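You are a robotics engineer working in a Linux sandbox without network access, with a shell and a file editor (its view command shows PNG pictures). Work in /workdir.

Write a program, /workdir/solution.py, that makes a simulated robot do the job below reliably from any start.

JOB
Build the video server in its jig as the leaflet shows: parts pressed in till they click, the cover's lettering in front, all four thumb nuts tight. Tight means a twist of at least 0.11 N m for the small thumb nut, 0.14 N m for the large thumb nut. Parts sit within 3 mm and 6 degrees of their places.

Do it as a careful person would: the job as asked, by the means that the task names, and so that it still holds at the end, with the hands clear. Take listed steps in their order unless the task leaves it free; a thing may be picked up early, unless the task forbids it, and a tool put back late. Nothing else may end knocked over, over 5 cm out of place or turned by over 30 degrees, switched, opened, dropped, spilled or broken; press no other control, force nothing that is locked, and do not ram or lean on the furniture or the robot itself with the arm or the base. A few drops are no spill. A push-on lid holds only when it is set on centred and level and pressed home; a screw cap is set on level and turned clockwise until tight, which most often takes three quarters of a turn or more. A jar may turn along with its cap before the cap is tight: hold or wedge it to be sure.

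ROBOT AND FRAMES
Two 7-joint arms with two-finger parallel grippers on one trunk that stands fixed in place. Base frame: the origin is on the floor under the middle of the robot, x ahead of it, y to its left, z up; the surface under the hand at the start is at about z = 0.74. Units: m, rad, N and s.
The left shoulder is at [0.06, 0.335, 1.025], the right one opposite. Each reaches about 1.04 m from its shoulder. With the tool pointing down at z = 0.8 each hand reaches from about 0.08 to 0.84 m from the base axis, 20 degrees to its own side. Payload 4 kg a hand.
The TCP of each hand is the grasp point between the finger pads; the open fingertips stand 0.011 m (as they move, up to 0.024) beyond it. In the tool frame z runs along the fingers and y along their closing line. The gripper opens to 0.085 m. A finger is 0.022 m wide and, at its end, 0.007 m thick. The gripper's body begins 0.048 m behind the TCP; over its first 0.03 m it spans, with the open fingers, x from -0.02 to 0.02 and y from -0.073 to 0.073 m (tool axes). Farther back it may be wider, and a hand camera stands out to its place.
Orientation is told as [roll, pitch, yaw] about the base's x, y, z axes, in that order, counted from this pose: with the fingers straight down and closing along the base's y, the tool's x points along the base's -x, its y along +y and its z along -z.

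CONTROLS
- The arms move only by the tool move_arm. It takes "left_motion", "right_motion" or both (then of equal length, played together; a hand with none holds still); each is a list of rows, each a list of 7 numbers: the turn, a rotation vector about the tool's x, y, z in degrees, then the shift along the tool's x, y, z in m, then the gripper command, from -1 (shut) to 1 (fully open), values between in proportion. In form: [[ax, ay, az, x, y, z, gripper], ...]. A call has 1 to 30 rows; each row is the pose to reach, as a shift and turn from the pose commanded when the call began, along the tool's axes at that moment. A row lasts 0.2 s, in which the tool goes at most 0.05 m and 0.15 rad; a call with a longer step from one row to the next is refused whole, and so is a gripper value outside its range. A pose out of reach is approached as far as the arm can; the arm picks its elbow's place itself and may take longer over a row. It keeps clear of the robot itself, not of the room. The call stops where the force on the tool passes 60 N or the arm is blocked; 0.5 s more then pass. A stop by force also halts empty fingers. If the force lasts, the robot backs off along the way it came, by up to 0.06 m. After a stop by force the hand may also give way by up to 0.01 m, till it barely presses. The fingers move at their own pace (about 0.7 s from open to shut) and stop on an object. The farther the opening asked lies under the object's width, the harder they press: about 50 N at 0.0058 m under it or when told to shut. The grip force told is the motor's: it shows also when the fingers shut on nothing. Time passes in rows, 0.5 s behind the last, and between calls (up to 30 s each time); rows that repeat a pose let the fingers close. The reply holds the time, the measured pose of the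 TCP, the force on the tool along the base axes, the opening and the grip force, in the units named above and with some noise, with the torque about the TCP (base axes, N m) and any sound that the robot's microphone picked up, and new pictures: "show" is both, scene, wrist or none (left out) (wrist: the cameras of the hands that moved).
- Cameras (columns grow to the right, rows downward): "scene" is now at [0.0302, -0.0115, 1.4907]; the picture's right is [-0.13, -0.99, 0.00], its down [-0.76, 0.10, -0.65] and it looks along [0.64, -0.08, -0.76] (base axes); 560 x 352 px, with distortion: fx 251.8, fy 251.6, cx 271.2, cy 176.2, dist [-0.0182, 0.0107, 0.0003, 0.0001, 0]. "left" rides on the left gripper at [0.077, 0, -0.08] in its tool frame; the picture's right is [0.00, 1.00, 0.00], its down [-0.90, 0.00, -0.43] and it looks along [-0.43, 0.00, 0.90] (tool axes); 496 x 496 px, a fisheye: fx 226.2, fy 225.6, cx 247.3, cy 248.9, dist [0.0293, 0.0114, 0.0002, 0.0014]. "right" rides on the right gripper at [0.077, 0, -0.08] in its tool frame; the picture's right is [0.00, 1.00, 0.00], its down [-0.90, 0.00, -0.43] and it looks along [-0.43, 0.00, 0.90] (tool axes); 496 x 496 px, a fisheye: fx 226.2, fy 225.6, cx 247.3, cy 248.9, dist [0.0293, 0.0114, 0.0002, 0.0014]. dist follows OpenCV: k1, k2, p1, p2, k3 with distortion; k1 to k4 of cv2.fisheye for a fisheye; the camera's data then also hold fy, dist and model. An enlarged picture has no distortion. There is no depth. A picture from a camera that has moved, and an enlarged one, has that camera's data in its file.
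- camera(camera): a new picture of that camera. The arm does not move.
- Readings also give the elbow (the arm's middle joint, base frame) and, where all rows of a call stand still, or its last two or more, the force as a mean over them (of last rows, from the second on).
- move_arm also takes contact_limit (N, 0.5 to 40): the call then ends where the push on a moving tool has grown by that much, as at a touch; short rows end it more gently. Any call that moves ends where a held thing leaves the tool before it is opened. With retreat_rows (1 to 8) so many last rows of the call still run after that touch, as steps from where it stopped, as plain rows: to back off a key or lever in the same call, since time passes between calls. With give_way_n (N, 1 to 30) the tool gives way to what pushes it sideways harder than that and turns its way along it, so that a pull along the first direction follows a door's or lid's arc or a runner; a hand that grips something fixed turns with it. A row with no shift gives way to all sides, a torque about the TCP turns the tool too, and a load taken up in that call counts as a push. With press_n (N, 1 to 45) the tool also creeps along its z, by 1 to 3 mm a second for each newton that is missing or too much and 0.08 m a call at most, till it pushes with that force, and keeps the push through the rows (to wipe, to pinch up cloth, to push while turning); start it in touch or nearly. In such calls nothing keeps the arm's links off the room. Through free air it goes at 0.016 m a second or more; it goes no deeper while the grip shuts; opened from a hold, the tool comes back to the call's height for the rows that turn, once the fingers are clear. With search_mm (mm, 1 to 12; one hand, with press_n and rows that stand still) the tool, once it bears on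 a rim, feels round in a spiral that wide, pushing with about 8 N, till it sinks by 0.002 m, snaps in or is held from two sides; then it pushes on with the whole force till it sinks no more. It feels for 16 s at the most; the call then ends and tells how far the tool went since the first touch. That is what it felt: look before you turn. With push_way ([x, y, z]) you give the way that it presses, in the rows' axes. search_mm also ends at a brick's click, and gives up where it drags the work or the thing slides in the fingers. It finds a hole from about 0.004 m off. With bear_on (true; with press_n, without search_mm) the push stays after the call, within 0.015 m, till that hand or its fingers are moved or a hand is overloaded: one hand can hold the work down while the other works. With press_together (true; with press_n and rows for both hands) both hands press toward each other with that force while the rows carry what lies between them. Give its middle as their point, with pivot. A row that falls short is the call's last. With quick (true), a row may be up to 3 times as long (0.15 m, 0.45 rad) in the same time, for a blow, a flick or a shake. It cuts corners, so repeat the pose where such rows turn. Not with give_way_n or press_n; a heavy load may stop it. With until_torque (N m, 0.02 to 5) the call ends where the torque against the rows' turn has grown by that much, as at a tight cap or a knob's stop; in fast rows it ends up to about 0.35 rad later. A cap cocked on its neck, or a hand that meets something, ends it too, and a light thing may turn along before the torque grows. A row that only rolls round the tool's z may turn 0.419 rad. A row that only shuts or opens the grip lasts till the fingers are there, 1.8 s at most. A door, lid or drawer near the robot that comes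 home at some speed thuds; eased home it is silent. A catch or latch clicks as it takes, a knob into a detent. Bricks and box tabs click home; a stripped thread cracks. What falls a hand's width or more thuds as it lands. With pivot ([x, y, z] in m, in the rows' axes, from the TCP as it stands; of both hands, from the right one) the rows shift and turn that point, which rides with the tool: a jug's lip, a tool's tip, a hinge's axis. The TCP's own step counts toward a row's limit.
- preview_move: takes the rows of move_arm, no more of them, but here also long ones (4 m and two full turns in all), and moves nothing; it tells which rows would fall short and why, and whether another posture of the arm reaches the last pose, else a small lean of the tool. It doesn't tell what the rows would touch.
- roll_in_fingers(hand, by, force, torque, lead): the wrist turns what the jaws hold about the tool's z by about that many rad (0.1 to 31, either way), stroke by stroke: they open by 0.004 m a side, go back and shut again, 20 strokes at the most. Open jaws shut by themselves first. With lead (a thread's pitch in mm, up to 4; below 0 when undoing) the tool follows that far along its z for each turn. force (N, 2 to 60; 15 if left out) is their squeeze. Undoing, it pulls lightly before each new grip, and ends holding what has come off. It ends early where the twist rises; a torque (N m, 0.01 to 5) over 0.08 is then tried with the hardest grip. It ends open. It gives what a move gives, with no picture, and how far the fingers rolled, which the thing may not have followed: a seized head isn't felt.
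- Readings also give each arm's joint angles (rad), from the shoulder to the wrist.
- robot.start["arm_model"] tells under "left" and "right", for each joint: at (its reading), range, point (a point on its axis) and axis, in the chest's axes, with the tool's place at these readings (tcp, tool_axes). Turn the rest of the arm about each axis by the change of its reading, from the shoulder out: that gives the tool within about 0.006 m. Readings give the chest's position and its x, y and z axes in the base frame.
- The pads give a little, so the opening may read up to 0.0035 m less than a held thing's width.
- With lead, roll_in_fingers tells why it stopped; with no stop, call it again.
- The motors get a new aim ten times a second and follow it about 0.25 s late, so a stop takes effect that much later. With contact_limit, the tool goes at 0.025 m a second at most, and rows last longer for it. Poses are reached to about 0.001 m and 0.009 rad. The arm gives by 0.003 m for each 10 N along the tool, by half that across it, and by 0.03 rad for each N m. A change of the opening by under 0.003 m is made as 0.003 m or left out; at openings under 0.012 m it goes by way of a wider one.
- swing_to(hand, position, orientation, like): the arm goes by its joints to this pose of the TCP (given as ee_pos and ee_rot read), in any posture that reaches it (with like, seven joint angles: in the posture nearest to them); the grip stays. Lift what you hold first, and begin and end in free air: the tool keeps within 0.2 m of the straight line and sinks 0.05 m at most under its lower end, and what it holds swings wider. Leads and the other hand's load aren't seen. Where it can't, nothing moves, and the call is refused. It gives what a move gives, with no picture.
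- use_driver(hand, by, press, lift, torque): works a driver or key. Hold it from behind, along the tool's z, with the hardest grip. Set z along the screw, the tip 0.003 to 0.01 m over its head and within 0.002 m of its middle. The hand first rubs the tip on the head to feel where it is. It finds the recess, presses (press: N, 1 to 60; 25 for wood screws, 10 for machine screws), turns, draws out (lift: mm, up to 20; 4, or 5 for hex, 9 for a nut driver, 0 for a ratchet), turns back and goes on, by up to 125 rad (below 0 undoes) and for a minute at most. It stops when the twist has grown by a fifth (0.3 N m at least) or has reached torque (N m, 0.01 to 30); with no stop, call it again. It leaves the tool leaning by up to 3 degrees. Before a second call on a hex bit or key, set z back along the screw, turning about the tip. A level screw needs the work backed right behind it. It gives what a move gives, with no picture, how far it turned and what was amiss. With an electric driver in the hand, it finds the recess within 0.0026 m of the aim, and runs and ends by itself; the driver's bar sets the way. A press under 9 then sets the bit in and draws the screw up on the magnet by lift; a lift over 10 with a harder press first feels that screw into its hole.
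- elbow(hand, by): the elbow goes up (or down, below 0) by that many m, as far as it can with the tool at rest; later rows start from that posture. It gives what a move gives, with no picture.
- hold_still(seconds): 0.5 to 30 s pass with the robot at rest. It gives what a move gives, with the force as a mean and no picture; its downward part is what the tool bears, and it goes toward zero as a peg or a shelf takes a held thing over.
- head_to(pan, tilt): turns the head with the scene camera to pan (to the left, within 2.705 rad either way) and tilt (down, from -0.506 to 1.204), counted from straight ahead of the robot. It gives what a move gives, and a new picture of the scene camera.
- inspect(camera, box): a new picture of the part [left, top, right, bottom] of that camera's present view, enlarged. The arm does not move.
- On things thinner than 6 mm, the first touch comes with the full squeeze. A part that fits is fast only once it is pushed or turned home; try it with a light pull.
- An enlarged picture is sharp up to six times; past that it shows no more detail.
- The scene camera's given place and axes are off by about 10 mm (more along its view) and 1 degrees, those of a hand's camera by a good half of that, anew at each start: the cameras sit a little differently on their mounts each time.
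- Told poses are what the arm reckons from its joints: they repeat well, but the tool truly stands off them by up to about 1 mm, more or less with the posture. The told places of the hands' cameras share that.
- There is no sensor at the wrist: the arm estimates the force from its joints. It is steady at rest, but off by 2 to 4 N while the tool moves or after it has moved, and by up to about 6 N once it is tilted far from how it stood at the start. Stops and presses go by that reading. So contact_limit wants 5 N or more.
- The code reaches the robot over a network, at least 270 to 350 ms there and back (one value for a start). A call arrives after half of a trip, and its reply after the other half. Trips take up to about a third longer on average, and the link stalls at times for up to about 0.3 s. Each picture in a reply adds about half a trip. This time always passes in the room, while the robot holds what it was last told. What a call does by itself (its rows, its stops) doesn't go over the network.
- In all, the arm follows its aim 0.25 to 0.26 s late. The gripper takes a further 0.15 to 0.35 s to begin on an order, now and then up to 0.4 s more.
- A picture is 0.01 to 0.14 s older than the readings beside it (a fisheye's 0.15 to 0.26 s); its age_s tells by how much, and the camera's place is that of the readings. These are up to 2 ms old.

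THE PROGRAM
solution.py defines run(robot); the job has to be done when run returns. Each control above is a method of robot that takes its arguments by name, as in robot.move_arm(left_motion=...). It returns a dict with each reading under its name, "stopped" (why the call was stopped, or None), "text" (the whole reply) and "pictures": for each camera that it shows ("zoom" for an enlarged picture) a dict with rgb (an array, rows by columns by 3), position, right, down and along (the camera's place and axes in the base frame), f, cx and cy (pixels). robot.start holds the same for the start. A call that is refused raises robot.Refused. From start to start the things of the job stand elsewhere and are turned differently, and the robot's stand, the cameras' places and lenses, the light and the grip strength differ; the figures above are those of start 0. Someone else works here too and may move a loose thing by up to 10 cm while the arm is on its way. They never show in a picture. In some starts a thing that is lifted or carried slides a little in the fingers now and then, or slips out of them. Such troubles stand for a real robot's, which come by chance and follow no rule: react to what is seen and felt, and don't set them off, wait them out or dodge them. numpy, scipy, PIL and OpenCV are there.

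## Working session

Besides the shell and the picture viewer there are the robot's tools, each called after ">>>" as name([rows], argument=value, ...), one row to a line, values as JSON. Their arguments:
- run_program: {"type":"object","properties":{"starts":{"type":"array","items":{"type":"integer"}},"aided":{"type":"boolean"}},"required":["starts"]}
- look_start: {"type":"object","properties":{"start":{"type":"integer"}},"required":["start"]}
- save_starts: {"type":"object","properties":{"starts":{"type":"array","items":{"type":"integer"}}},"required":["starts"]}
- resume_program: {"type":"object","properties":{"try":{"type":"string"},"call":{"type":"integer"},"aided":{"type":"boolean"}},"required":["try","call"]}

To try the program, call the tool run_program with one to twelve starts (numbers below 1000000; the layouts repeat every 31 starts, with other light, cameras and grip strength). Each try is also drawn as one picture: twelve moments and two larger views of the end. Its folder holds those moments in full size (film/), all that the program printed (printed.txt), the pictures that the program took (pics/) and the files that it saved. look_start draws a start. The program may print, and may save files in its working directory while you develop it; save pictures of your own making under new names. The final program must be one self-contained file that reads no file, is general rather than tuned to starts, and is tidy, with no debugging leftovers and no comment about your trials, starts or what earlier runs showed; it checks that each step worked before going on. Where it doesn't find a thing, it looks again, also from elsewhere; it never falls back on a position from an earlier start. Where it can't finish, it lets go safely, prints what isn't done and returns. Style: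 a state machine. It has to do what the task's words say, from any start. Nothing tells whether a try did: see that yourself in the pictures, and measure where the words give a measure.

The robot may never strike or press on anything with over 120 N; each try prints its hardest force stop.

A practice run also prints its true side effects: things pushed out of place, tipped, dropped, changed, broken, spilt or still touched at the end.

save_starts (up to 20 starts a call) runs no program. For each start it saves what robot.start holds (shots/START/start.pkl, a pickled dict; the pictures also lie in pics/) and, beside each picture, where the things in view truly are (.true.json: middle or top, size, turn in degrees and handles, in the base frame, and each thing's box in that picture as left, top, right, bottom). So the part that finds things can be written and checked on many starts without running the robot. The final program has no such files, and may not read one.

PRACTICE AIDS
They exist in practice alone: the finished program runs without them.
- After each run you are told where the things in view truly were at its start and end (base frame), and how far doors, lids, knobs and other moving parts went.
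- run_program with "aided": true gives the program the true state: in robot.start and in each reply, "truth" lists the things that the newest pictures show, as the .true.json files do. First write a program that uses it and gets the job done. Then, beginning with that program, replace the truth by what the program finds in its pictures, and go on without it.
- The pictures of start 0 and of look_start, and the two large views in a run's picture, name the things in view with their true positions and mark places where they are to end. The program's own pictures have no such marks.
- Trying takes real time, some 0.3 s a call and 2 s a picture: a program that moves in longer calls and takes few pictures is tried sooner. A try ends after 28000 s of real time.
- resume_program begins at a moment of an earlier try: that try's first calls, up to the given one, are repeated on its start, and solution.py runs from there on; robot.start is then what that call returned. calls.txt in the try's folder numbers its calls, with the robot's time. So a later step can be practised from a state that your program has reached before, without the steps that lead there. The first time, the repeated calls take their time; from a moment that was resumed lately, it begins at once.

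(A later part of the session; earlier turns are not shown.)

```bash
cd /workdir && ls && wc -l src/*.py && cat src/p_job.py
```

```text
dev
pics
runs
shots
solution.py
src
start0
tab.py
v
   95 src/a_geom.py
  129 src/b_solid.py
   39 src/c_cam.py
  153 src/d_parts.py
  133 src/e_fit.py
  299 src/f_find.py
   63 src/k_kin.py
  156 src/l_plan.py
  199 src/m_hand.py
   63 src/n_setup.py
  451 src/p_job.py
 1780 total


# ---------------------------------------------------------------- the job

THREAD, PITCH = 5 * MM, 0.8 * MM
HOVER = 20 * MM
PLAINEST_FIRST = (COVER, BOARD, CAGE, DISK, POWER, CARD, FAN, SINK, MEMORY, LARGE_NUT, SMALL_NUT)
SURVEY_SPOTS = ((10, 170), (160, 90), (160, 290), (0, 310))
OUTER_SPOTS = ((0, 0), (-170, 90), (-170, 290), (-30, 460), (140, 460))
EMPTY_HEIGHTS, CARRYING_HEIGHTS = (0.13, 0.17, 0.09, 0.06), (0.03, 0.05, 0.07, 0.1, 0.13, 0.17)
MOST_SETBACKS = 10


class Part:
    """One part of the kit and its seat in the chassis.

    Coming down, it first meets the server at entry above the seat, and is surely in its guide below catch.
    It is fast once it has clicked or has been tightened, and seated once that has been checked by eye."""

    def __init__(self, kind, x, y, z, entry, catch, clicks=True, twist=None):
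        self.kind, self.seat, self.entry, self.catch = kind, spot(x, y, z), entry * MM, catch * MM
        self.clicks, self.twist = clicks and not twist, twist
        self.pose = self.last_place = None
        self.fast = self.seated = self.worked = False
        self.setbacks = 0

    def solid(self):
        return self.kind.solid.at(self.pose)

    def centre(self):
        return apply(self.pose, self.kind.middle)


def leaflet():
    return ([Part(BOARD, 0, 35, 10, 12, 2.5, clicks=False)]
            + [Part(SMALL_NUT, x, y, 11.6, 10.4, 7.5, twist=0.11) for x, y in STUDS[::-1]]
            + [Part(POWER, 8, 76, 11.6, 4.9, 3.7), Part(CARD, -8, -8, 11.6, 6.6, 5.3),
               Part(MEMORY, -42, 21, 11.6, 6.5, 4.8), Part(SINK, -4, 35, 13.5, 4.5, 2.6),
               Part(FAN, -4, 35, 33.5, 5, 3.2), Part(CAGE, 0, -63, 3.6, 5.4, 3.2),
               Part(DISK, 0, -78, 7.7, 26, 5), Part(DISK, 0, -48, 7.7, 26, 5),
               Part(COVER, 0, 0, 3.3, 95, 2.5, clicks=False)]
            + [Part(LARGE_NUT, x, y, 89, 9, 7, twist=0.14) for x, y in POSTS])


def patch(centre, radius):
    """Points that mark out a level round patch."""
    return centre + radius * np.array([[1, 0, 0], [-1, 0, 0], [0, 1, 0], [0, -1, 0], [0, 0, 0]])


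class Job:
    """The state machine. Each state returns the next one, or raises Trouble, which leads to recover()."""

    def __init__(self, robot):
        self.robot = robot
        self.hands = [Hand(robot, 'right'), Hand(robot, 'left')]
        self.hand = self.hands[0]
        self.parts = leaflet()
        self.grasps = functools.lru_cache(None)(Grasps)
        self.kit = self.part = self.move = self.trouble = None
        self.false_starts = 0

    def run(self):
        state = self.set_up
        while state:
            try:
                state = state()
            except (Trouble, self.robot.Refused) as trouble:
                self.trouble, state = trouble, self.recover

    # what is known

    def server(self):
        return join([CHASSIS.solid] + [part.kind.solid.at(part.seat) for part in self.parts if part.seated])

    def surroundings(self, without=None):
        loose = [part.solid() for part in self.parts
                 if part.pose is not None and not part.seated and part is not without]
        return join([FIXTURES.at(self.kit)] + loose)

    def scene(self, without=None):
        return self.surroundings(without) + self.server().at(self.kit)

    def on_kit(self, x, y):
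        return apply(self.kit, np.array([x, y, 0]) * MM)

    def in_seat(self, part):
        """Whether the part stands in its seat or in the guide to it."""
        seat = self.kit @ part.seat
        shift = part.centre() - apply(seat, part.kind.middle)
        angle = math.acos(min(1.0, part.pose[2, 2])) if part.twist else part.kind.apart(part.pose, seat)[1]
        height = 2 * MM if part.fast else part.catch + MM
        return np.linalg.norm(shift[:2]) < 2.5 * MM and -3 * MM < shift[2] < height and angle < 0.09

    def holding(self):
        width = self.move.width
        return self.hand.load is not None and self.hand.opening > max(0.3 * width, width - 4.5 * MM)

    # getting about and looking

    def travel(self, hand, goal):
        """Brings this hand to the goal, the other one out of the way first."""
        if hand is not self.hand:
            self.go(self.hand.rest)
            self.hand = hand
        self.go(goal)

    def go(self, goal):
        hand = self.hand
        scene, heights = (self.scene(self.part), CARRYING_HEIGHTS) if hand.load else (self.scene(), EMPTY_HEIGHTS)
        path = hand.route(goal, scene, self.kit[2, 3] + np.array(heights))
        if path is None:
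            raise Trouble('there is no clear way for the hand')
        if not hand.follow(path):
            raise Trouble(f'the hand did not get through: {hand.reply["stopped"]}')

    def views_of(self, centre, radius, distance, slant, count=1):
        """Pictures of a patch by the nearer hand, each from another side."""
        hand = min(self.hands, key=lambda hand: np.linalg.norm(centre - hand.kinematics.shoulder))
        points, views = patch(centre, radius), []
        for _ in range(count):
            vantage = hand.vantage(points, distance, slant, self.scene(self.part), views)
            if vantage is not None:
                self.travel(hand, vantage)
                views.append(hand.look(points, 0.0))
        return views

    def recognise(self, part, views, least_merit):
        known = self.scene(part)
        found = detect([Evidence(view, known + view.hand) for view in views], part.kind, known, part.pose)
        note('recognise', part, found)
        part.pose = found[0][2] if found and found[0][0] > least_merit else None
        if part.pose is not None:
            part.last_place = part.centre()
        return part.pose is not None

    def feel_floor(self, kit):
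        """The level of the chassis as the fingertips feel it."""
        hand, floor = self.hand, 2 * CHASSIS.solid.half[0, 2]
        hand.asked = 0.0
        touch = kit @ pose([0, -0.055, floor + tip_depth(0)], tool_rotation(-math.pi / 2))
        self.go(shifted(touch, 8 * MM * UP))
        hand.move(shifted(touch, -8 * MM * UP), step=MM, contact_limit=6)
        touched, level = hand.reply['stopped'], hand.pose[2, 3] - tip_depth(0) - floor
        note('touch', level, hand.force)
        hand.move(shifted(touch, 20 * MM * UP))
        hand.asked = FULL_OPENING
        return level if touched else None

    def measure_in_hand(self, view):
        """Finds where the part sits in the fingers, farther afield if it seems to have slid."""
        part, move, scene = self.part, self.move, self.scene(self.part)
        tips = view.tool @ pose([0, 0, tip_depth(move.width) - 5 * MM])
        expected = view.tool @ move.in_hand
        share, T = fit([view], part.kind.solid, expected, scene, 3 * MM, HELD, tips)
        if share < 0.85 * move.share:
            slides = [shifted(expected, slide * MM * way) for way in (UP, tips[:3, 0]) for slide in (-8, -4, 4)]
            slides += [tips @ spin(angle, ON_Y) @ inverse(tips) @ expected for angle in (-0.25, -0.1, 0, 0.1, 0.25)]
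            slid = max((fit([view], part.kind.solid, U, scene, 4 * MM, SLID, tips) for U in slides), key=lambda f: f[0])
            note('slid', share, slid[0], offset(slid[1], expected) * 1000)
            if slid[0] > share + 0.1:
                share, T = slid
        note('in hand', part, share, T, expected)
        move.in_hand = inverse(view.tool) @ T
        self.hand.load = part.kind.solid.at(move.in_hand)

    def release(self, play, rise):
        hand = self.hand
        hand.set_opening(min(FULL_OPENING, self.move.width + 2 * play))
        hand.load = self.move = None
        hand.move(hand.kinematics.within_reach(shifted(hand.pose, rise * UP)), step=0.015)

    # states

    def set_up(self):
        for hand in self.hands:
            hand.move(hand.rest)
        reply = self.robot.head_to(pan=-0.12 + 0.2 * math.sin(2 * self.false_starts), tilt=0.87)
        self.kit = find_kit(reply['pictures']['scene'])
        note('kit', self.kit)
        if self.kit is None:
            raise Trouble('the kit is not in view')
        return self.tune_cameras

    def tune_cameras(self):
        for hand in self.hands:
            views, hand.bias = [], np.zeros(3)
            for goal in tuning_poses(hand, self.kit):
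                self.travel(hand, goal)
                views.append(hand.look(apply(self.kit, patch(np.zeros(3), 0.125) * [0.7, 1, 1]), 0.02))
            hand.cast = np.median([colour_cast(view, paints_seen(view, self.scene() + view.hand), 'mat')
                                   for view in views], 0)
            for view in views:
                view.cast = hand.cast
            _, kit, share = tune(views, hand.told_mount, self.kit)
            note('tuned', hand.name, kit, share)
            if share < 0.5:
                raise Trouble('the chassis is not where it seemed to be')
            hand.mount, kit, share = tune(views, hand.told_mount, kit, self.feel_floor(kit))
            note('tuned', hand.name, kit, share)
            if hand is self.hands[0]:
                self.kit = kit
            hand.bias = (self.kit - kit)[:3, 3]
            hand.aim = hand.pose
        return self.survey

    def survey(self):
        """Finds all loose parts."""
        sides = self.hand.kinematics.side * np.array([1, -1])
        views = [view for side in sides for x, y in SURVEY_SPOTS
                 for view in self.views_of(self.on_kit(x, side * y), 0.13, 0.31, 0.3)]
        for kind in PLAINEST_FIRST:
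            for part in self.parts:
                if part.kind is kind and not part.seated:
                    self.recognise(part, views, 0.45)
        return self.choose

    def choose(self):
        self.part = next((part for part in self.parts if not part.seated), None)
        return self.locate if self.part else self.finish

    def locate(self):
        """Measures the part from close by."""
        part, radius = self.part, self.part.kind.radius
        if part.setbacks > MOST_SETBACKS:
            return self.finish
        if part.pose is None:
            return self.search
        views = self.views_of(part.centre(), 1.1 * radius + 0.025, max(0.18, 0.12 + 1.7 * radius), 0.45, 2)
        if not self.recognise(part, views, 0.6):
            raise Trouble(f'the {part.kind.name} is not where it was')
        if self.in_seat(part):
            return self.secure
        part.fast = False
        return self.plan

    def search(self):
        """Looks for the part round its last place, then farther and farther off."""
        part = self.part
        last = self.kit[:3, 3] if part.last_place is None else part.last_place
        if self.recognise(part, self.views_of(last, 0.12 + 0.5 * part.kind.radius, 0.3, 0.3, 2), 0.5):
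            return self.locate
        places = {(x, side * y) for x, y in SURVEY_SPOTS + OUTER_SPOTS for side in (1, -1)}
        for x, y in sorted(places, key=lambda place: np.linalg.norm(self.on_kit(*place) - last)):
            if self.recognise(part, self.views_of(self.on_kit(x, y), 0.13, 0.31, 0.3, 2), 0.6):
                return self.locate
        part.setbacks += 2
        raise Trouble(f'the {part.kind.name} is nowhere to be seen')

    def plan(self):
        """Chooses a grasp that takes the part to its seat or, failing that, to a better place on the way."""
        part = self.part
        thread = THREAD if part.twist else 0.0
        targets = [Target(shifted(T, thread * UP), part.entry - thread + HOVER, coaxial=part.twist is not None)
                   for T in part.kind.alike(self.kit @ part.seat)]
        grasps, scene = self.grasps(part.kind), self.scene(part)
        self.move = (plan_move(self.hands, grasps, part.pose, targets, scene) or plan_move(
            self.hands, grasps, part.pose, places_aside(part.kind, part.pose, self.kit, scene), scene))
        note('plan', part, self.move)
        if self.move is None:
            raise Trouble(f'there is no way to hold the {part.kind.name}')
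        return self.grip

    def grip(self):
        part, move, hand = self.part, self.move, self.move.hand
        scene, at = self.scene(part), part.pose @ move.tool
        openings = [min(FULL_OPENING, move.width + 2 * play * MM) for play in (10, 7, 4)]
        hand.asked = next((o for o in openings if gripper(o).at(at).clearance(scene) > 4 * MM), openings[-1])
        corners = part.solid().corners()
        rise = corners[:, 2].max() - gripper(hand.asked).at(at).corners()[:, 2].min() + 12 * MM
        self.travel(hand, hand.kinematics.within_reach(shifted(at, rise * UP)))
        if hidden_share(apply(hand.pose, hand.mount[:3, 3]), corners, scene) < 0.6:
            view = hand.look(corners, 0.2)
            move.share, T = fit([view], part.kind.solid, part.pose, scene, 3 * MM, LYING)
            note('pregrasp', part, move.share, T, view)
            if move.share < 0.35 or part.kind.apart(T, part.pose)[0] > 4 * MM:
                raise Trouble(f'the {part.kind.name} has moved')
            part.pose, at = T, T @ move.tool
        path = hand.path([shifted(at, rise * UP), at], 4 * MM)
        hand.follow([hand.kinematics.within_reach(T) for T in path], contact_limit=8)
        if gap(hand.pose, at)[0] > 3 * MM:
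            raise Trouble(f'the fingers met something on their way to the {part.kind.name}')
        hand.set_opening(0.0)
        note('gripped', part, hand.opening, move.width, hand.reading('grasp_force'))
        move.in_hand = shifted(move.in_hand, (at - hand.pose)[:3, 3] @ at[:3, :3] * [1, 0, 1])
        hand.load = part.kind.solid.at(move.in_hand)
        if not self.holding() or hand.opening > move.width + 2.5 * MM:
            hand.load = None
            raise Trouble(f'the fingers missed the {part.kind.name}')
        if not hand.move(hand.kinematics.within_reach(shifted(at, 12 * MM * UP)), step=4 * MM):
            raise Trouble(f'the {part.kind.name} did not come up')
        return self.align

    def align(self):
        """Carries the part over its target, and measures both in one picture."""
        part, move, hand, target = self.part, self.move, self.hand, self.move.target
        self.go(hand.kinematics.within_reach(shifted(target.pose @ inverse(move.in_hand), target.rise * UP)))
        solids = hand.load.at(hand.pose) + part.kind.solid.at(target.pose)
        view = hand.look(np.r_[solids.corners(), patch(target.pose[:3, 3], 0.04)], 0.05)
        self.measure_in_hand(view)
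        if target.aside:
            return self.set_aside
        share, kit = fit([view], self.server(), self.kit, self.surroundings(part) + hand.load.at(view.tool), 3 * MM,
                         IN_JIG, target.pose)
        note('server', share, kit)
        if share > 0.35:
            target.pose, self.kit = kit @ inverse(self.kit) @ target.pose, kit
        return self.insert

    def lower(self, free):
        """Lowers the part toward its target till it touches, slowly from this height on. Returns the tool's goal."""
        hand, target = self.hand, self.move.target
        home = target.pose @ inverse(self.move.in_hand)
        hand.settle(shifted(home, max(free + 8 * MM, (hand.pose - home)[2, 3] - 12 * MM) * UP))
        hand.move(shifted(home, -6 * MM * UP), step=2.5 * MM, contact_limit=7)
        note('down', self.part, offset(hand.pose, home))
        if not self.holding():
            raise Trouble(f'the {self.part.kind.name} left the fingers')
        return home

    def set_aside(self):
        part, target = self.part, self.move.target
        home = self.lower(0.0)
        part.pose = shifted(target.pose, (self.hand.pose - home)[:3, 3] * [1, 1, 0])
        self.release(6 * MM, 45 * MM)
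        return self.locate

    def insert(self):
        """Lowers the part into its guide, feeling round if it meets the rim, and presses it as the grip allows."""
        part, hand, target = self.part, self.hand, self.move.target
        home = self.lower(target.rise - HOVER)
        level = home[2, 3] - (THREAD if part.twist else 0.0)
        if hand.pose[2, 3] - level > part.catch:
            hand.push(12, 3, search_mm=4)
            note('searched', part, offset(hand.pose, home))
            if hand.pose[2, 3] - level > part.catch + (4 * MM if hand.reply['stopped'] else 0.0):
                raise Trouble(f'the {part.kind.name} does not go into its place')
            hand.push(5, 3)
        hold = min(45, hand.reading('grasp_force'))
        if part.clicks:
            part.fast = hand.click_in([force for force in (14, 24, 34) if force < hold - 4] + [hold])
        elif not part.twist:
            part.fast = hand.pose[2, 3] - level < part.catch
        part.pose, part.worked = target.pose, False
        self.release(2.5 * MM, 25 * MM)
        return self.check

    def check(self):
        """A look at the part in its seat. If that leaves a doubt, it is measured afresh."""
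        part = self.part
        view = self.hand.look(np.r_[part.solid().corners(), patch(part.centre(), 0.04)], 0.05)
        share, T = fit([view], part.kind.solid, part.pose, self.scene(part), 3 * MM, GUIDED)
        note('check', part, share, T, view)
        part.pose = T
        if share < 0.45 or not self.in_seat(part):
            raise Trouble(f'the {part.kind.name} does not seem to be in its place')
        return self.secure

    def secure(self):
        part = self.part
        if part.fast:
            part.seated = True
            return self.choose
        return self.screw if part.twist else self.press

    def press(self):
        """Pushes the part home with the shut fingertips."""
        part, hand = self.part, self.hand
        touch = thumb_pose(hand, part, self.scene(part))
        if touch is None:
            raise Trouble(f'there is no room to press the {part.kind.name}')
        hand.asked = 0.0
        self.go(shifted(touch, 14 * MM * UP))
        hand.settle(shifted(touch, 6 * MM * UP))
        hand.move(shifted(touch, -8 * MM * UP), step=2 * MM, contact_limit=6)
        note('down', part, offset(hand.pose, touch))
        clicked = hand.click_in((15, 27, 37, 45, 45) if part.clicks else (20,))
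        height = (hand.pose - touch + part.pose - self.kit @ part.seat)[2, 3]
        hand.move(shifted(hand.pose, 35 * MM * UP), step=0.015)
        part.fast = clicked or height < 1.5 * MM and (part.worked or not part.clicks)
        part.pose, part.worked = shifted(part.pose, (self.kit @ part.seat - part.pose)[2, 3] * UP), True
        if not part.fast:
            raise Trouble(f'the {part.kind.name} did not click')
        return self.check

    def screw(self):
        """Runs the nut down with a light grip, then tightens it till the twist stops the fingers twice."""
        part, hand = self.part, self.hand
        width = 2 * part.kind.grips[0][1].half[0, 1]
        part.pose = pose(np.r_[part.pose[:2, 3], (self.kit @ part.seat)[2, 3]])
        start, angle = free_turn(hand, part.pose, part.kind, self.scene(part))
        note('stroke', start, angle)
        if angle < 0.8:
            raise Trouble(f'there is no room to turn the {part.kind.name}')
        hand.asked = width + 6 * MM
        self.go(shifted(start, 16 * MM * UP))
        hand.settle(shifted(start, 12 * MM * UP))
        hand.move(start, step=3 * MM, contact_limit=8)
        hand.settle(start)
        if not part.worked:
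            part.worked, run_down = True, 2 * math.pi * THREAD / PITCH - 4
            count = math.ceil(run_down / angle)
            for _ in range(count):
                hand.stroke(run_down / count, width - 2.5 * MM, width + 6 * MM)
                note('turned', offset(hand.pose, start)[:3] * 1000, hand.force)
        stops, rolled = 0, 0.0
        while not part.fast and rolled < 2 * math.pi * THREAD / PITCH / 2 and stops < 5:
            hand.call(self.robot.roll_in_fingers, hand=hand.name, by=min(angle, 3.2), lead=PITCH / MM,
                      torque=2 * part.twist)
            note('rolled', part, offset(hand.pose, start))
            stopped = 'twist' in str(hand.reply['stopped'])
            stops, rolled = (stops + 1) * stopped, rolled + max(1.0, hand.reply['fingers rolled'])
            part.fast = stops > 1 and hand.reply['fingers rolled'] < 0.3
            if not part.fast:
                hand.roll(turn_of(inverse(hand.aim) @ start)[2])
        hand.move(shifted(hand.aim, 25 * MM * UP), step=0.01)
        if not part.fast:
            raise Trouble(f'the {part.kind.name} did not get tight')
        return self.check

    def recover(self):
        print('Trouble:', self.trouble)
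        part, move, hand = self.part, self.move, self.hand
        if part is None:
            self.false_starts += 1
            return self.set_up if self.false_starts < 4 else self.finish
        part.setbacks += 1
        if move is not None and self.holding():
            move.setbacks += 1
            hand.move(hand.kinematics.within_reach(shifted(hand.pose, 15 * MM * UP)), step=5 * MM)
            if move.setbacks == 2:
                move.target = Target(part.pose, 25 * MM, aside=True)
            if move.setbacks < 4:
                return self.align
            hand.move(shifted(hand.pose, -0.2 * UP), step=5 * MM, contact_limit=6)
        if hand.load is not None:
            part.pose, part.last_place = None, np.r_[hand.pose[:2, 3], self.kit[2, 3]]
        if move is not None and move.hand is hand:
            self.release(4 * MM, 30 * MM)
        self.move = None
        return self.survey if part.setbacks % 4 == 0 else self.locate

    def finish(self):
        undone = [part.kind.name for part in self.parts if not part.seated]
        print('Not done: ' + ', '.join(undone) if undone else 'The server is built.')
        hand = self.hand
        path = None if self.kit is None else hand.route(hand.rest, self.scene(), self.kit[2, 3] + np.array(EMPTY_HEIGHTS))
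        hand.follow(path or [])


def run(robot):
    Job(robot).run()
```

```bash
cd /workdir && cat src/m_hand.py && cat dev/hook.py && cat dev/build.py && cat dev/lg
```

```text
# ---------------------------------------------------------------- a hand and its camera

FULL_OPENING = 0.085
SIGHT = np.array([-math.sin(0.27), 0.0, math.cos(0.27)])


class Trouble(Exception):
    """A step did not work out; the state machine decides where to go on."""


class Hand:
    def __init__(self, robot, name):
        self.robot, self.name = robot, name
        self.kinematics = Kinematics(robot.start, name)
        self.reply = robot.start
        self.lens = robot.start['pictures'][name]
        self.bias, self.cast = np.zeros(3), np.ones(3)
        self.told_mount = inverse(self.pose) @ camera_pose(self.lens)
        self.mount, self.aim = self.told_mount, self.pose
        self.asked = FULL_OPENING
        self.load, self.clicks = None, 0
        side = self.kinematics.side
        self.rest = pose(self.kinematics.shoulder + [0.3, 0.025 * side, 0.005], tool_rotation(1.2 * side))

    def reading(self, name):
        return self.reply[f'{self.name}_{name}']

    @property
    def pose(self):
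        rotation = Rotation.from_euler('xyz', self.reading('ee_rot')).as_matrix()
        return pose(self.reading('ee_pos') + self.bias, rotation @ TOOL_DOWN)

    @property
    def opening(self):
        return self.reading('width')

    @property
    def force(self):
        return np.array(self.reply.get(self.name + '_mean force', self.reading('wrist_force')))

    def body(self):
        """The hand and what it holds, in the tool's frame."""
        return gripper(self.opening) if self.load is None else gripper(self.opening) + self.load

    def send(self, poses, openings=None, **options):
        """One call of move_arm through these poses. Its rows count from the aim, which is kept track of here."""
        home, openings = inverse(self.aim), openings or [self.asked] * len(poses)
        rows = [np.r_[np.degrees(turn_of(home @ T)), (home @ T)[:3, 3], np.clip(2 * opening / FULL_OPENING - 1, -1, 1)]
                for T, opening in zip(poses, openings)]
        self.asked = openings[-1]
        self.call(self.robot.move_arm, **{self.name + '_motion': np.round(rows, 6).tolist()}, **options)
        if not self.reply['stopped'] and 'press_n' not in options and gap(self.pose, poses[-1])[0] < 0.9 * MM:
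            self.aim = nudged(poses[-1], 0.35 * offset(self.pose, poses[-1]))

    def call(self, control, **arguments):
        self.reply = control(**arguments)
        self.aim = self.pose
        self.clicks += any(sound in str(self.reply.get('heard')) for sound in ('snap', 'click'))

    def path(self, goals, step=0.04, swing=0.11):
        """Poses along straight lines through the goals, turning the way that the last joint has room for."""
        poses, start, roll = [], self.aim, self.reading('joint angles')[6]
        for goal in goals:
            (yaw0, lean0), (yaw1, lean1) = yaw_and_lean(start), yaw_and_lean(goal)
            yaw, shift = wrap(yaw1 - yaw0), goal[:3, 3] - start[:3, 3]
            if gap(start, goal)[1] > 0.2:
                wanted = self.kinematics.roll_sense * (roll - self.kinematics.roll(goal))
                yaw += 2 * math.pi * round((wanted - yaw) / (2 * math.pi))
            count = max(1, math.ceil(np.linalg.norm(shift) / step),
                        math.ceil(math.hypot(yaw, np.linalg.norm(lean1 - lean0)) / swing))
            poses += [pose(start[:3, 3] + s * shift, tool_rotation(yaw0 + s * yaw, lean0 + s * (lean1 - lean0)))
                      for s in np.arange(1, count + 1) / count]
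            start, roll = goal, self.kinematics.roll(goal)
        return poses

    def follow(self, path, **options):
        """Returns False if the tool was stopped or fell short."""
        while path:
            count = math.ceil(len(path) / math.ceil(len(path) / 30))
            self.send(path[:count], **options)
            distance, angle = gap(self.pose, path[count - 1])
            if self.reply['stopped'] or distance > 0.005 or angle > 0.025:
                return False
            path = path[count:]
        return True

    def move(self, goal, step=0.04, **options):
        return self.follow(self.path([goal], step), **options)

    def route(self, goal, scene, levels):
        """A path to the goal that keeps clear of the scene, over the first of these levels that will do; or None."""
        start, body = self.aim, self.body()
        ends = [(T, min(0.015, body.at(T).clearance(scene))) for T in (start, goal)]

        def over(T, level, inward):
            hanging = T[2, 3] - body.at(T).corners()[:, 2].min()
            toward = unit((self.kinematics.shoulder - T[:3, 3]) * [1, 1, 0])
            return shifted(T, inward * toward + UP * max(0.0, level + hanging - T[2, 3]))

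        def clear(T):
            needed = min(room + 0.15 * np.linalg.norm((T - end)[:2, 3]) for end, room in ends)
            return body.at(T).clearance(scene, 0.016) > min(0.012, needed - 0.3 * abs(needed) - 0.3 * MM)

        ways = [[over(start, level, inward), over(goal, level, inward), goal]
                for level in levels for inward in (0.0, 0.06, 0.12)]
        if gap(start, goal)[0] < 0.05:
            ways.insert(0, [goal])
        for way in ways:
            path = [self.kinematics.within_reach(T) for T in self.path(way, 0.01, 0.03)]
            if all(clear(T) for T in path):
                return thinned(start, path)
        return None

    def settle(self, goal):
        """A short move, made again while the tool stands off its goal, as it does after a touch."""
        for _ in range(3):
            self.move(goal, 0.01)
            if gap(self.pose, goal)[0] < 0.7 * MM:
                break

    def push(self, force, rows=5, **options):
        """Presses straight down. The aim leans toward the shoulder, since the arm gives the other way under load."""
        way = unit(0.2 * unit((self.kinematics.shoulder - self.aim[:3, 3]) * [1, 1, 0]) - UP)
        self.send([self.aim] * rows, press_n=force, push_way=(way @ self.aim[:3, :3]).tolist(), **options)

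    def click_in(self, forces):
        """Presses harder and harder till something clicks or slides, then eases off. Returns whether it clicked."""
        clicks, start = self.clicks, self.pose
        for force in forces:
            self.push(force)
            note('pressed', self, force, offset(self.pose, start))
            if self.clicks > clicks or (start - self.pose)[2, 3] > 7 * MM:
                break
        self.push(5, 3)
        note('pressed', self, 5, offset(self.pose, start))
        return self.clicks > clicks

    def rolls(self, angle):
        return [self.aim @ spin(a) for a in np.linspace(0, angle, math.ceil(abs(angle) / 0.41) + 1)]

    def roll(self, angle):
        self.send(self.rolls(angle))

    def stroke(self, angle, tight, wide):
        """Shuts the fingers, rolls by the angle, opens them and rolls back."""
        rolls = self.rolls(angle)
        self.send(rolls + rolls[::-1], [tight] * len(rolls) + [wide] * len(rolls))

    def set_opening(self, opening):
        self.send([self.aim], [opening])

    def vantage(self, points, distance, slant, scene, earlier=()):
        """The best pose from which to look at these points, from another side than the earlier views; or None."""
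        centre, body = points.mean(0), self.body()
        leans = [np.zeros(3)] + [size * np.array([math.cos(a), math.sin(a), 0])
                                 for size in (0.25, 0.5) for a in np.arange(8) * math.pi / 4]
        turns = [tool_rotation(yaw, lean) for yaw in np.arange(12) * math.pi / 6 for lean in leans]
        tools = np.array([pose(centre - R @ (self.mount[:3, 3] + distance * SIGHT), R) for R in turns])
        sights, margins = tools[:, :3, :3] @ SIGHT, self.kinematics.margin(tools)
        costs = ((np.arccos(-sights[:, 2]) - slant) / 0.2) ** 2 + (1 - margins) - 3 * tools[:, 2, 2]
        costs += 0.2 * np.abs(self.kinematics.joints(tools)[2][:, 1] - self.reading('joint angles')[6])
        for view in earlier:
            costs += 3 * np.exp(-np.square(sights - unit(centre - view.pose[:3, 3])).sum(1) / 0.3)
        best, least = None, np.inf
        for index in np.argsort(costs):
            if costs[index] < least and margins[index] > 0.1 and body.at(tools[index]).clearance(scene) > 0.02:
                cost = costs[index] + 6 * hidden_share(apply(tools[index], self.mount[:3, 3]), points, scene)
                if cost < least:
                    best, least = tools[index], cost
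        return best

    def look(self, points, border=0.1):
        """An enlarged picture of the part of the camera's view in which these points lie."""
        local = apply(inverse(self.pose @ self.mount), points)
        radius = np.hypot(local[:, 0], local[:, 1]) + 1e-9
        angle = np.minimum(np.arctan2(radius, local[:, 2]), 0.95)
        angle = angle * np.polyval([*self.lens['dist'][::-1], 1.0], angle ** 2)
        pixels = self.lens['f'] * local[:, :2] * (angle / radius)[:, None] + [self.lens['cx'], self.lens['cy']]
        middle = (pixels.min(0) + pixels.max(0)) / 2
        size = self.lens['rgb'].shape[0]
        half = int(np.clip(np.ptp(pixels, axis=0).max() * (0.5 + border), 42, 0.36 * size))
        u, v = np.clip(middle, half + 0.08 * size, 0.92 * size - half).astype(int).tolist()
        data = self.robot.inspect(camera=self.name, box=[u - half, v - half, u + half, v + half])['pictures']['zoom']
        tool = shifted(camera_pose(data) @ inverse(self.told_mount), self.bias)
        return View(data, tool @ self.mount, tool, gripper(self.opening).at(tool), self.cast)


def thinned(start, path):
    """As few poses of a dense path as make rows of an allowed length and keep its corners."""
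    kept, anchor = [], start
    for T, following in zip(path, path[1:]):
        distance, angle = gap(following, anchor)
        aside = np.linalg.norm(np.cross((T - anchor)[:3, 3], unit((following - anchor)[:3, 3])))
        if distance > 0.045 or angle > 0.135 or aside > MM:
            kept.append(T)
            anchor = T
    return kept + path[-1:]


# ======== development harness
import pickle, traceback, base64, zlib, time as _time
np.set_printoptions(precision=2, suppress=True, linewidth=250)
class Dev:
    job=None; log=None; calls=0; truth={}; views=[]; states={}; t=0
KINDS={k.name:k for k in PLAINEST_FIRST}
def L(*a):
    Dev.log.write(f'[{Dev.calls} {Dev.t:.0f}s] '+' '.join(str(x) for x in a)+'\n'); Dev.log.flush()
def mmdeg(o): return np.r_[o[:3]*1000,np.degrees(o[3:])]
def terr(part,T):
    c=apply(T,part.kind.middle); ts=[t for t in Dev.truth.get(part.kind.name,[])]
    if not ts: return ''
    t=min(ts,key=lambda t:np.linalg.norm(c-t['centre']))
    return f"err {(c-t['centre'])*1000} tilt {np.degrees(np.arccos(np.clip(T[2,2],-1,1))):.0f}/{t['tilt']}"
def note(what,*a):
    J=Dev.job
    if what=='recognise':
        part,found=a; L('#',what,part.kind.name,' '.join(f'{m:.2f}/{s:.2f}' for m,s,_ in found[:3]),terr(part,found[0][2]) if found else '')
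    elif what=='plan':
        part,m=a
        L('# plan',part.kind.name,*((m.hand.name,'tool',m.tool[:3,3]*1000,'z',m.tool[:3,2],'y',m.tool[:3,1],'w',round(m.width*1000,1),'aside' if m.target.aside else '',(inverse(J.kit)@m.target.pose)[:3,3]*1000,'tilts',[round(float(np.degrees(np.arccos(-(T@m.tool)[2,2].clip(-1,1))))) for T in (part.pose,m.target.pose)]) if m else ('NONE',)))
    elif what in('pregrasp','check'):
        part,share,T,v=a; L('#',what,part.kind.name,round(share,2),mmdeg(offset(T,part.pose)),terr(part,T))
    elif what=='in hand':
        part,share,T,exp=a; o=offset(T,exp); R=J.hand.pose[:3,:3]; L('# in hand',part.kind.name,round(share,2),mmdeg(np.r_[o[:3]@R,o[3:]@R]),terr(part,T))
    elif what=='server':
        L('# server',round(a[0],2),mmdeg(offset(a[1],J.kit)))
    elif what=='pressed':
        h=a[0]; L('# pressed',a[1],mmdeg(a[2]),'F',h.force,'w',h.opening)
    elif what in('down','searched','rolled'):
        L('#',what,a[0].kind.name,mmdeg(a[1]),'F',J.hand.force,'w',J.hand.opening)
    elif what=='turned':
        if PEEK and Dev.calls%3==0: J.robot.camera(camera=J.hand.name)
        t=min(Dev.truth.get(J.part.kind.name,[dict(centre=np.zeros(3),yaw=0)]),key=lambda t:np.linalg.norm(t['centre']-J.part.centre()))
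        if PEEK or np.abs(a[0]).max()>1.2: L('# turned',*a,t['centre'],t['yaw'])
    else:
        L('#',what,*[x.kind.name if isinstance(x,Part) else (np.r_[x[:3,3]*1000,np.degrees(turn_of(x))] if isinstance(x,np.ndarray) and x.shape==(4,4) else round(x,4) if isinstance(x,float) else x) for x in a])
class Spy:
    def __init__(self,robot): self._r=robot; self.start=robot.start; self.Refused=robot.Refused
    def __getattr__(self,name):
        f=getattr(self._r,name)
        def call(**k):
            r=f(**k); Dev.calls+=1; Dev.t=r.get('time_s',Dev.t)
            if Dev.t>LIMIT: raise SystemError('time limit')
            if r.get('truth'):
                by={}
                for t in r['truth']: by.setdefault(t['name'],[]).append(t)
                Dev.truth.update(by)
            opts={a:(np.round(b,2).tolist() if isinstance(b,list) else b) for a,b in k.items() if not a.endswith('_motion') and a not in('box','camera')}
            extra={a:b for a,b in r.items() if a not in self.start and a not in('pictures','truth') and not any(w in a for w in ('mean force','joints allow','times; it','taken','stopped in row','head'))}
            if r.get('stopped') or extra or name=='roll_in_fingers': L('   ',name,opts,(r.get('stopped') or '').replace('the force on the tool changed by as much as was asked','CONTACT').split('; the commanded')[0],extra or '')
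            return r
        return call
_look=Hand.look
def look(self,points,border=0.1):
    v=_look(self,points,border); J=Dev.job
    Dev.views.append(dict(call=Dev.calls,state=Dev.state,hand=self.name,jpg=cv2.imencode('.png',v.rgb)[1],f=v.f,cx=v.centre[0],cy=v.centre[1],tool=v.tool,told=v.told,opening=self.opening,cast=self.cast,snap=snapshot(J),truth=dict(Dev.truth)))
    return v
Hand.look=look
_follow=Hand.follow
def follow(self,path,**k):
    ok=_follow(self,path,**k)
    if not ok and not self.reply['stopped']: L('    short',self.name,mmdeg(offset(self.pose,path[-1])),self.reading('joint angles'),'margin',round(float(self.kinematics.margin(np.array(path)).min()),2))
    return ok
Hand.follow=follow
def snapshot(J):
    m=J.move
    return dict(job={k:v for k,v in J.__dict__.items() if k not in('robot','hands','hand','parts','grasps','part','move','trouble')},hand=J.hands.index(J.hand),part=J.parts.index(J.part) if J.part else None,
        parts=[{k:v for k,v in p.__dict__.items() if k in('pose','seated','fast','worked','setbacks','last_place')} for p in J.parts],
        hands=[{k:v for k,v in h.__dict__.items() if k in('bias','cast','told_mount','mount','asked')} for h in J.hands],loaded=[h.load is not None for h in J.hands],
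        move=m and dict({k:v for k,v in m.__dict__.items() if k not in('hand','target')},hand=J.hands.index(m.hand),target=dict(m.target.__dict__)))
def restore(J,s):
    J.__dict__.update(s['job']); J.part=None if s['part'] is None else J.parts[s['part']]; J.hand=J.hands[s.get('hand',1)]
    for p,d in zip(J.parts,s['parts']): p.__dict__.update(d)
    if s['move']:
        J.move=Move.__new__(Move); J.move.__dict__.update(s['move']); J.move.hand=J.hands[s['move']['hand']]; J.move.target=Target(None,0); J.move.target.__dict__.update(s['move']['target'])
    for h,d,l in zip(J.hands,s['hands'],s['loaded']): h.__dict__.update(d); h.load=J.part.kind.solid.at(J.move.in_hand) if l and 'hand' in s else None
def run(robot):
    Dev.log=open('log.txt','w'); spy=Spy(robot); t0=_time.process_time(); first=robot.start
    if RESUME:
        R=pickle.loads(zlib.decompress(base64.b64decode(RESUME))); spy.start=R['start']; Dev.calls=R['call']
    else: R=None
    for t in first.get('truth',[]): Dev.truth.setdefault(t['name'],[]).append(t)
    base={k:v for k,v in spy.start.items() if k not in('pictures','truth')}
    base['pictures']={k:dict(v,rgb=np.zeros((v['rgb'].shape[0],1),np.uint8)) for k,v in spy.start['pictures'].items()}
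    J=Dev.job=Job(spy); state=J.set_up
    if R:
        restore(J,R['snap']); state=getattr(J,R['state']); r=robot.hold_still(seconds=0.5); Dev.calls+=1
        for h in J.hands: h.reply=r; h.aim=h.pose
    try:
        while state:
            Dev.state=state.__name__; Dev.states[Dev.calls,Dev.state]=pickle.loads(pickle.dumps(snapshot(J)))
            if STOP and STOP(J,Dev.state): break
            L('==',Dev.state,J.part.kind.name if J.part else '')
            try: state=state()
            except (Trouble,robot.Refused) as t:
                L('!! TROUBLE',t); J.trouble=t; state=J.recover
    except Exception:
        L(traceback.format_exc()); print(traceback.format_exc()[-600:])
    print('seated',sum(p.seated for p in J.parts),'calls',Dev.calls,'pics',len(Dev.views),'cpu',round(_time.process_time()-t0))
    pickle.dump(dict(views=Dev.views,states=Dev.states,start=base),open('dev.pkl','wb'))
_send=Hand.send
def send(self,poses,*a,**k):
    _send(self,poses,*a,**k); o=mmdeg(offset(self.pose,poses[-1]))
    if TRACE or (np.linalg.norm(o[:3])>2.2 and not self.reply['stopped'] and 'press_n' not in k): L('    off',self.name,len(poses),o,'F',self.force,'w',self.opening,self.reading('grasp_force'))
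Hand.send=send
TRACE=False; PEEK=False
"""build.py [--stop expr] [--resume run call state] [--extra file]"""
import sys,glob,pickle,base64,zlib
a=sys.argv[1:]; src=''.join(open(f).read() for f in sorted(glob.glob('/workdir/src/*.py')))
tail='\nRESUME=None\nSTOP=None\nLIMIT=%s\n'%(a[a.index('--limit')+1] if '--limit' in a else 2500)
if '--stop' in a: tail+='STOP=lambda J,s: '+a[a.index('--stop')+1]+'\n'
if '--resume' in a:
    i=a.index('--resume'); D=pickle.load(open(f'/workdir/runs/{a[i+1]}/dev.pkl','rb')); call=int(a[i+2])
    key=[k for k in D['states'] if k[0]==call and k[1]==a[i+3]][0]
    tail+='RESUME=%r\n'%base64.b64encode(zlib.compress(pickle.dumps(dict(start=D['start'],call=call,state=key[1],snap=D['states'][key]))))
if '--extra' in a: tail+=open(a[a.index('--extra')+1]).read()
open('/workdir/solution.py','w').write(src+open('/workdir/dev/hook.py').read()+tail)
#!/bin/bash
# lg run from-regex [count]
sed -n "/$2/,\$p" /workdir/runs/$1/log.txt | grep '^\[' | grep -v '== \(choose\|plan\|align\|check\|insert\|grip\)' | cut -c1-${W:-260} | head -${3:-40}
```

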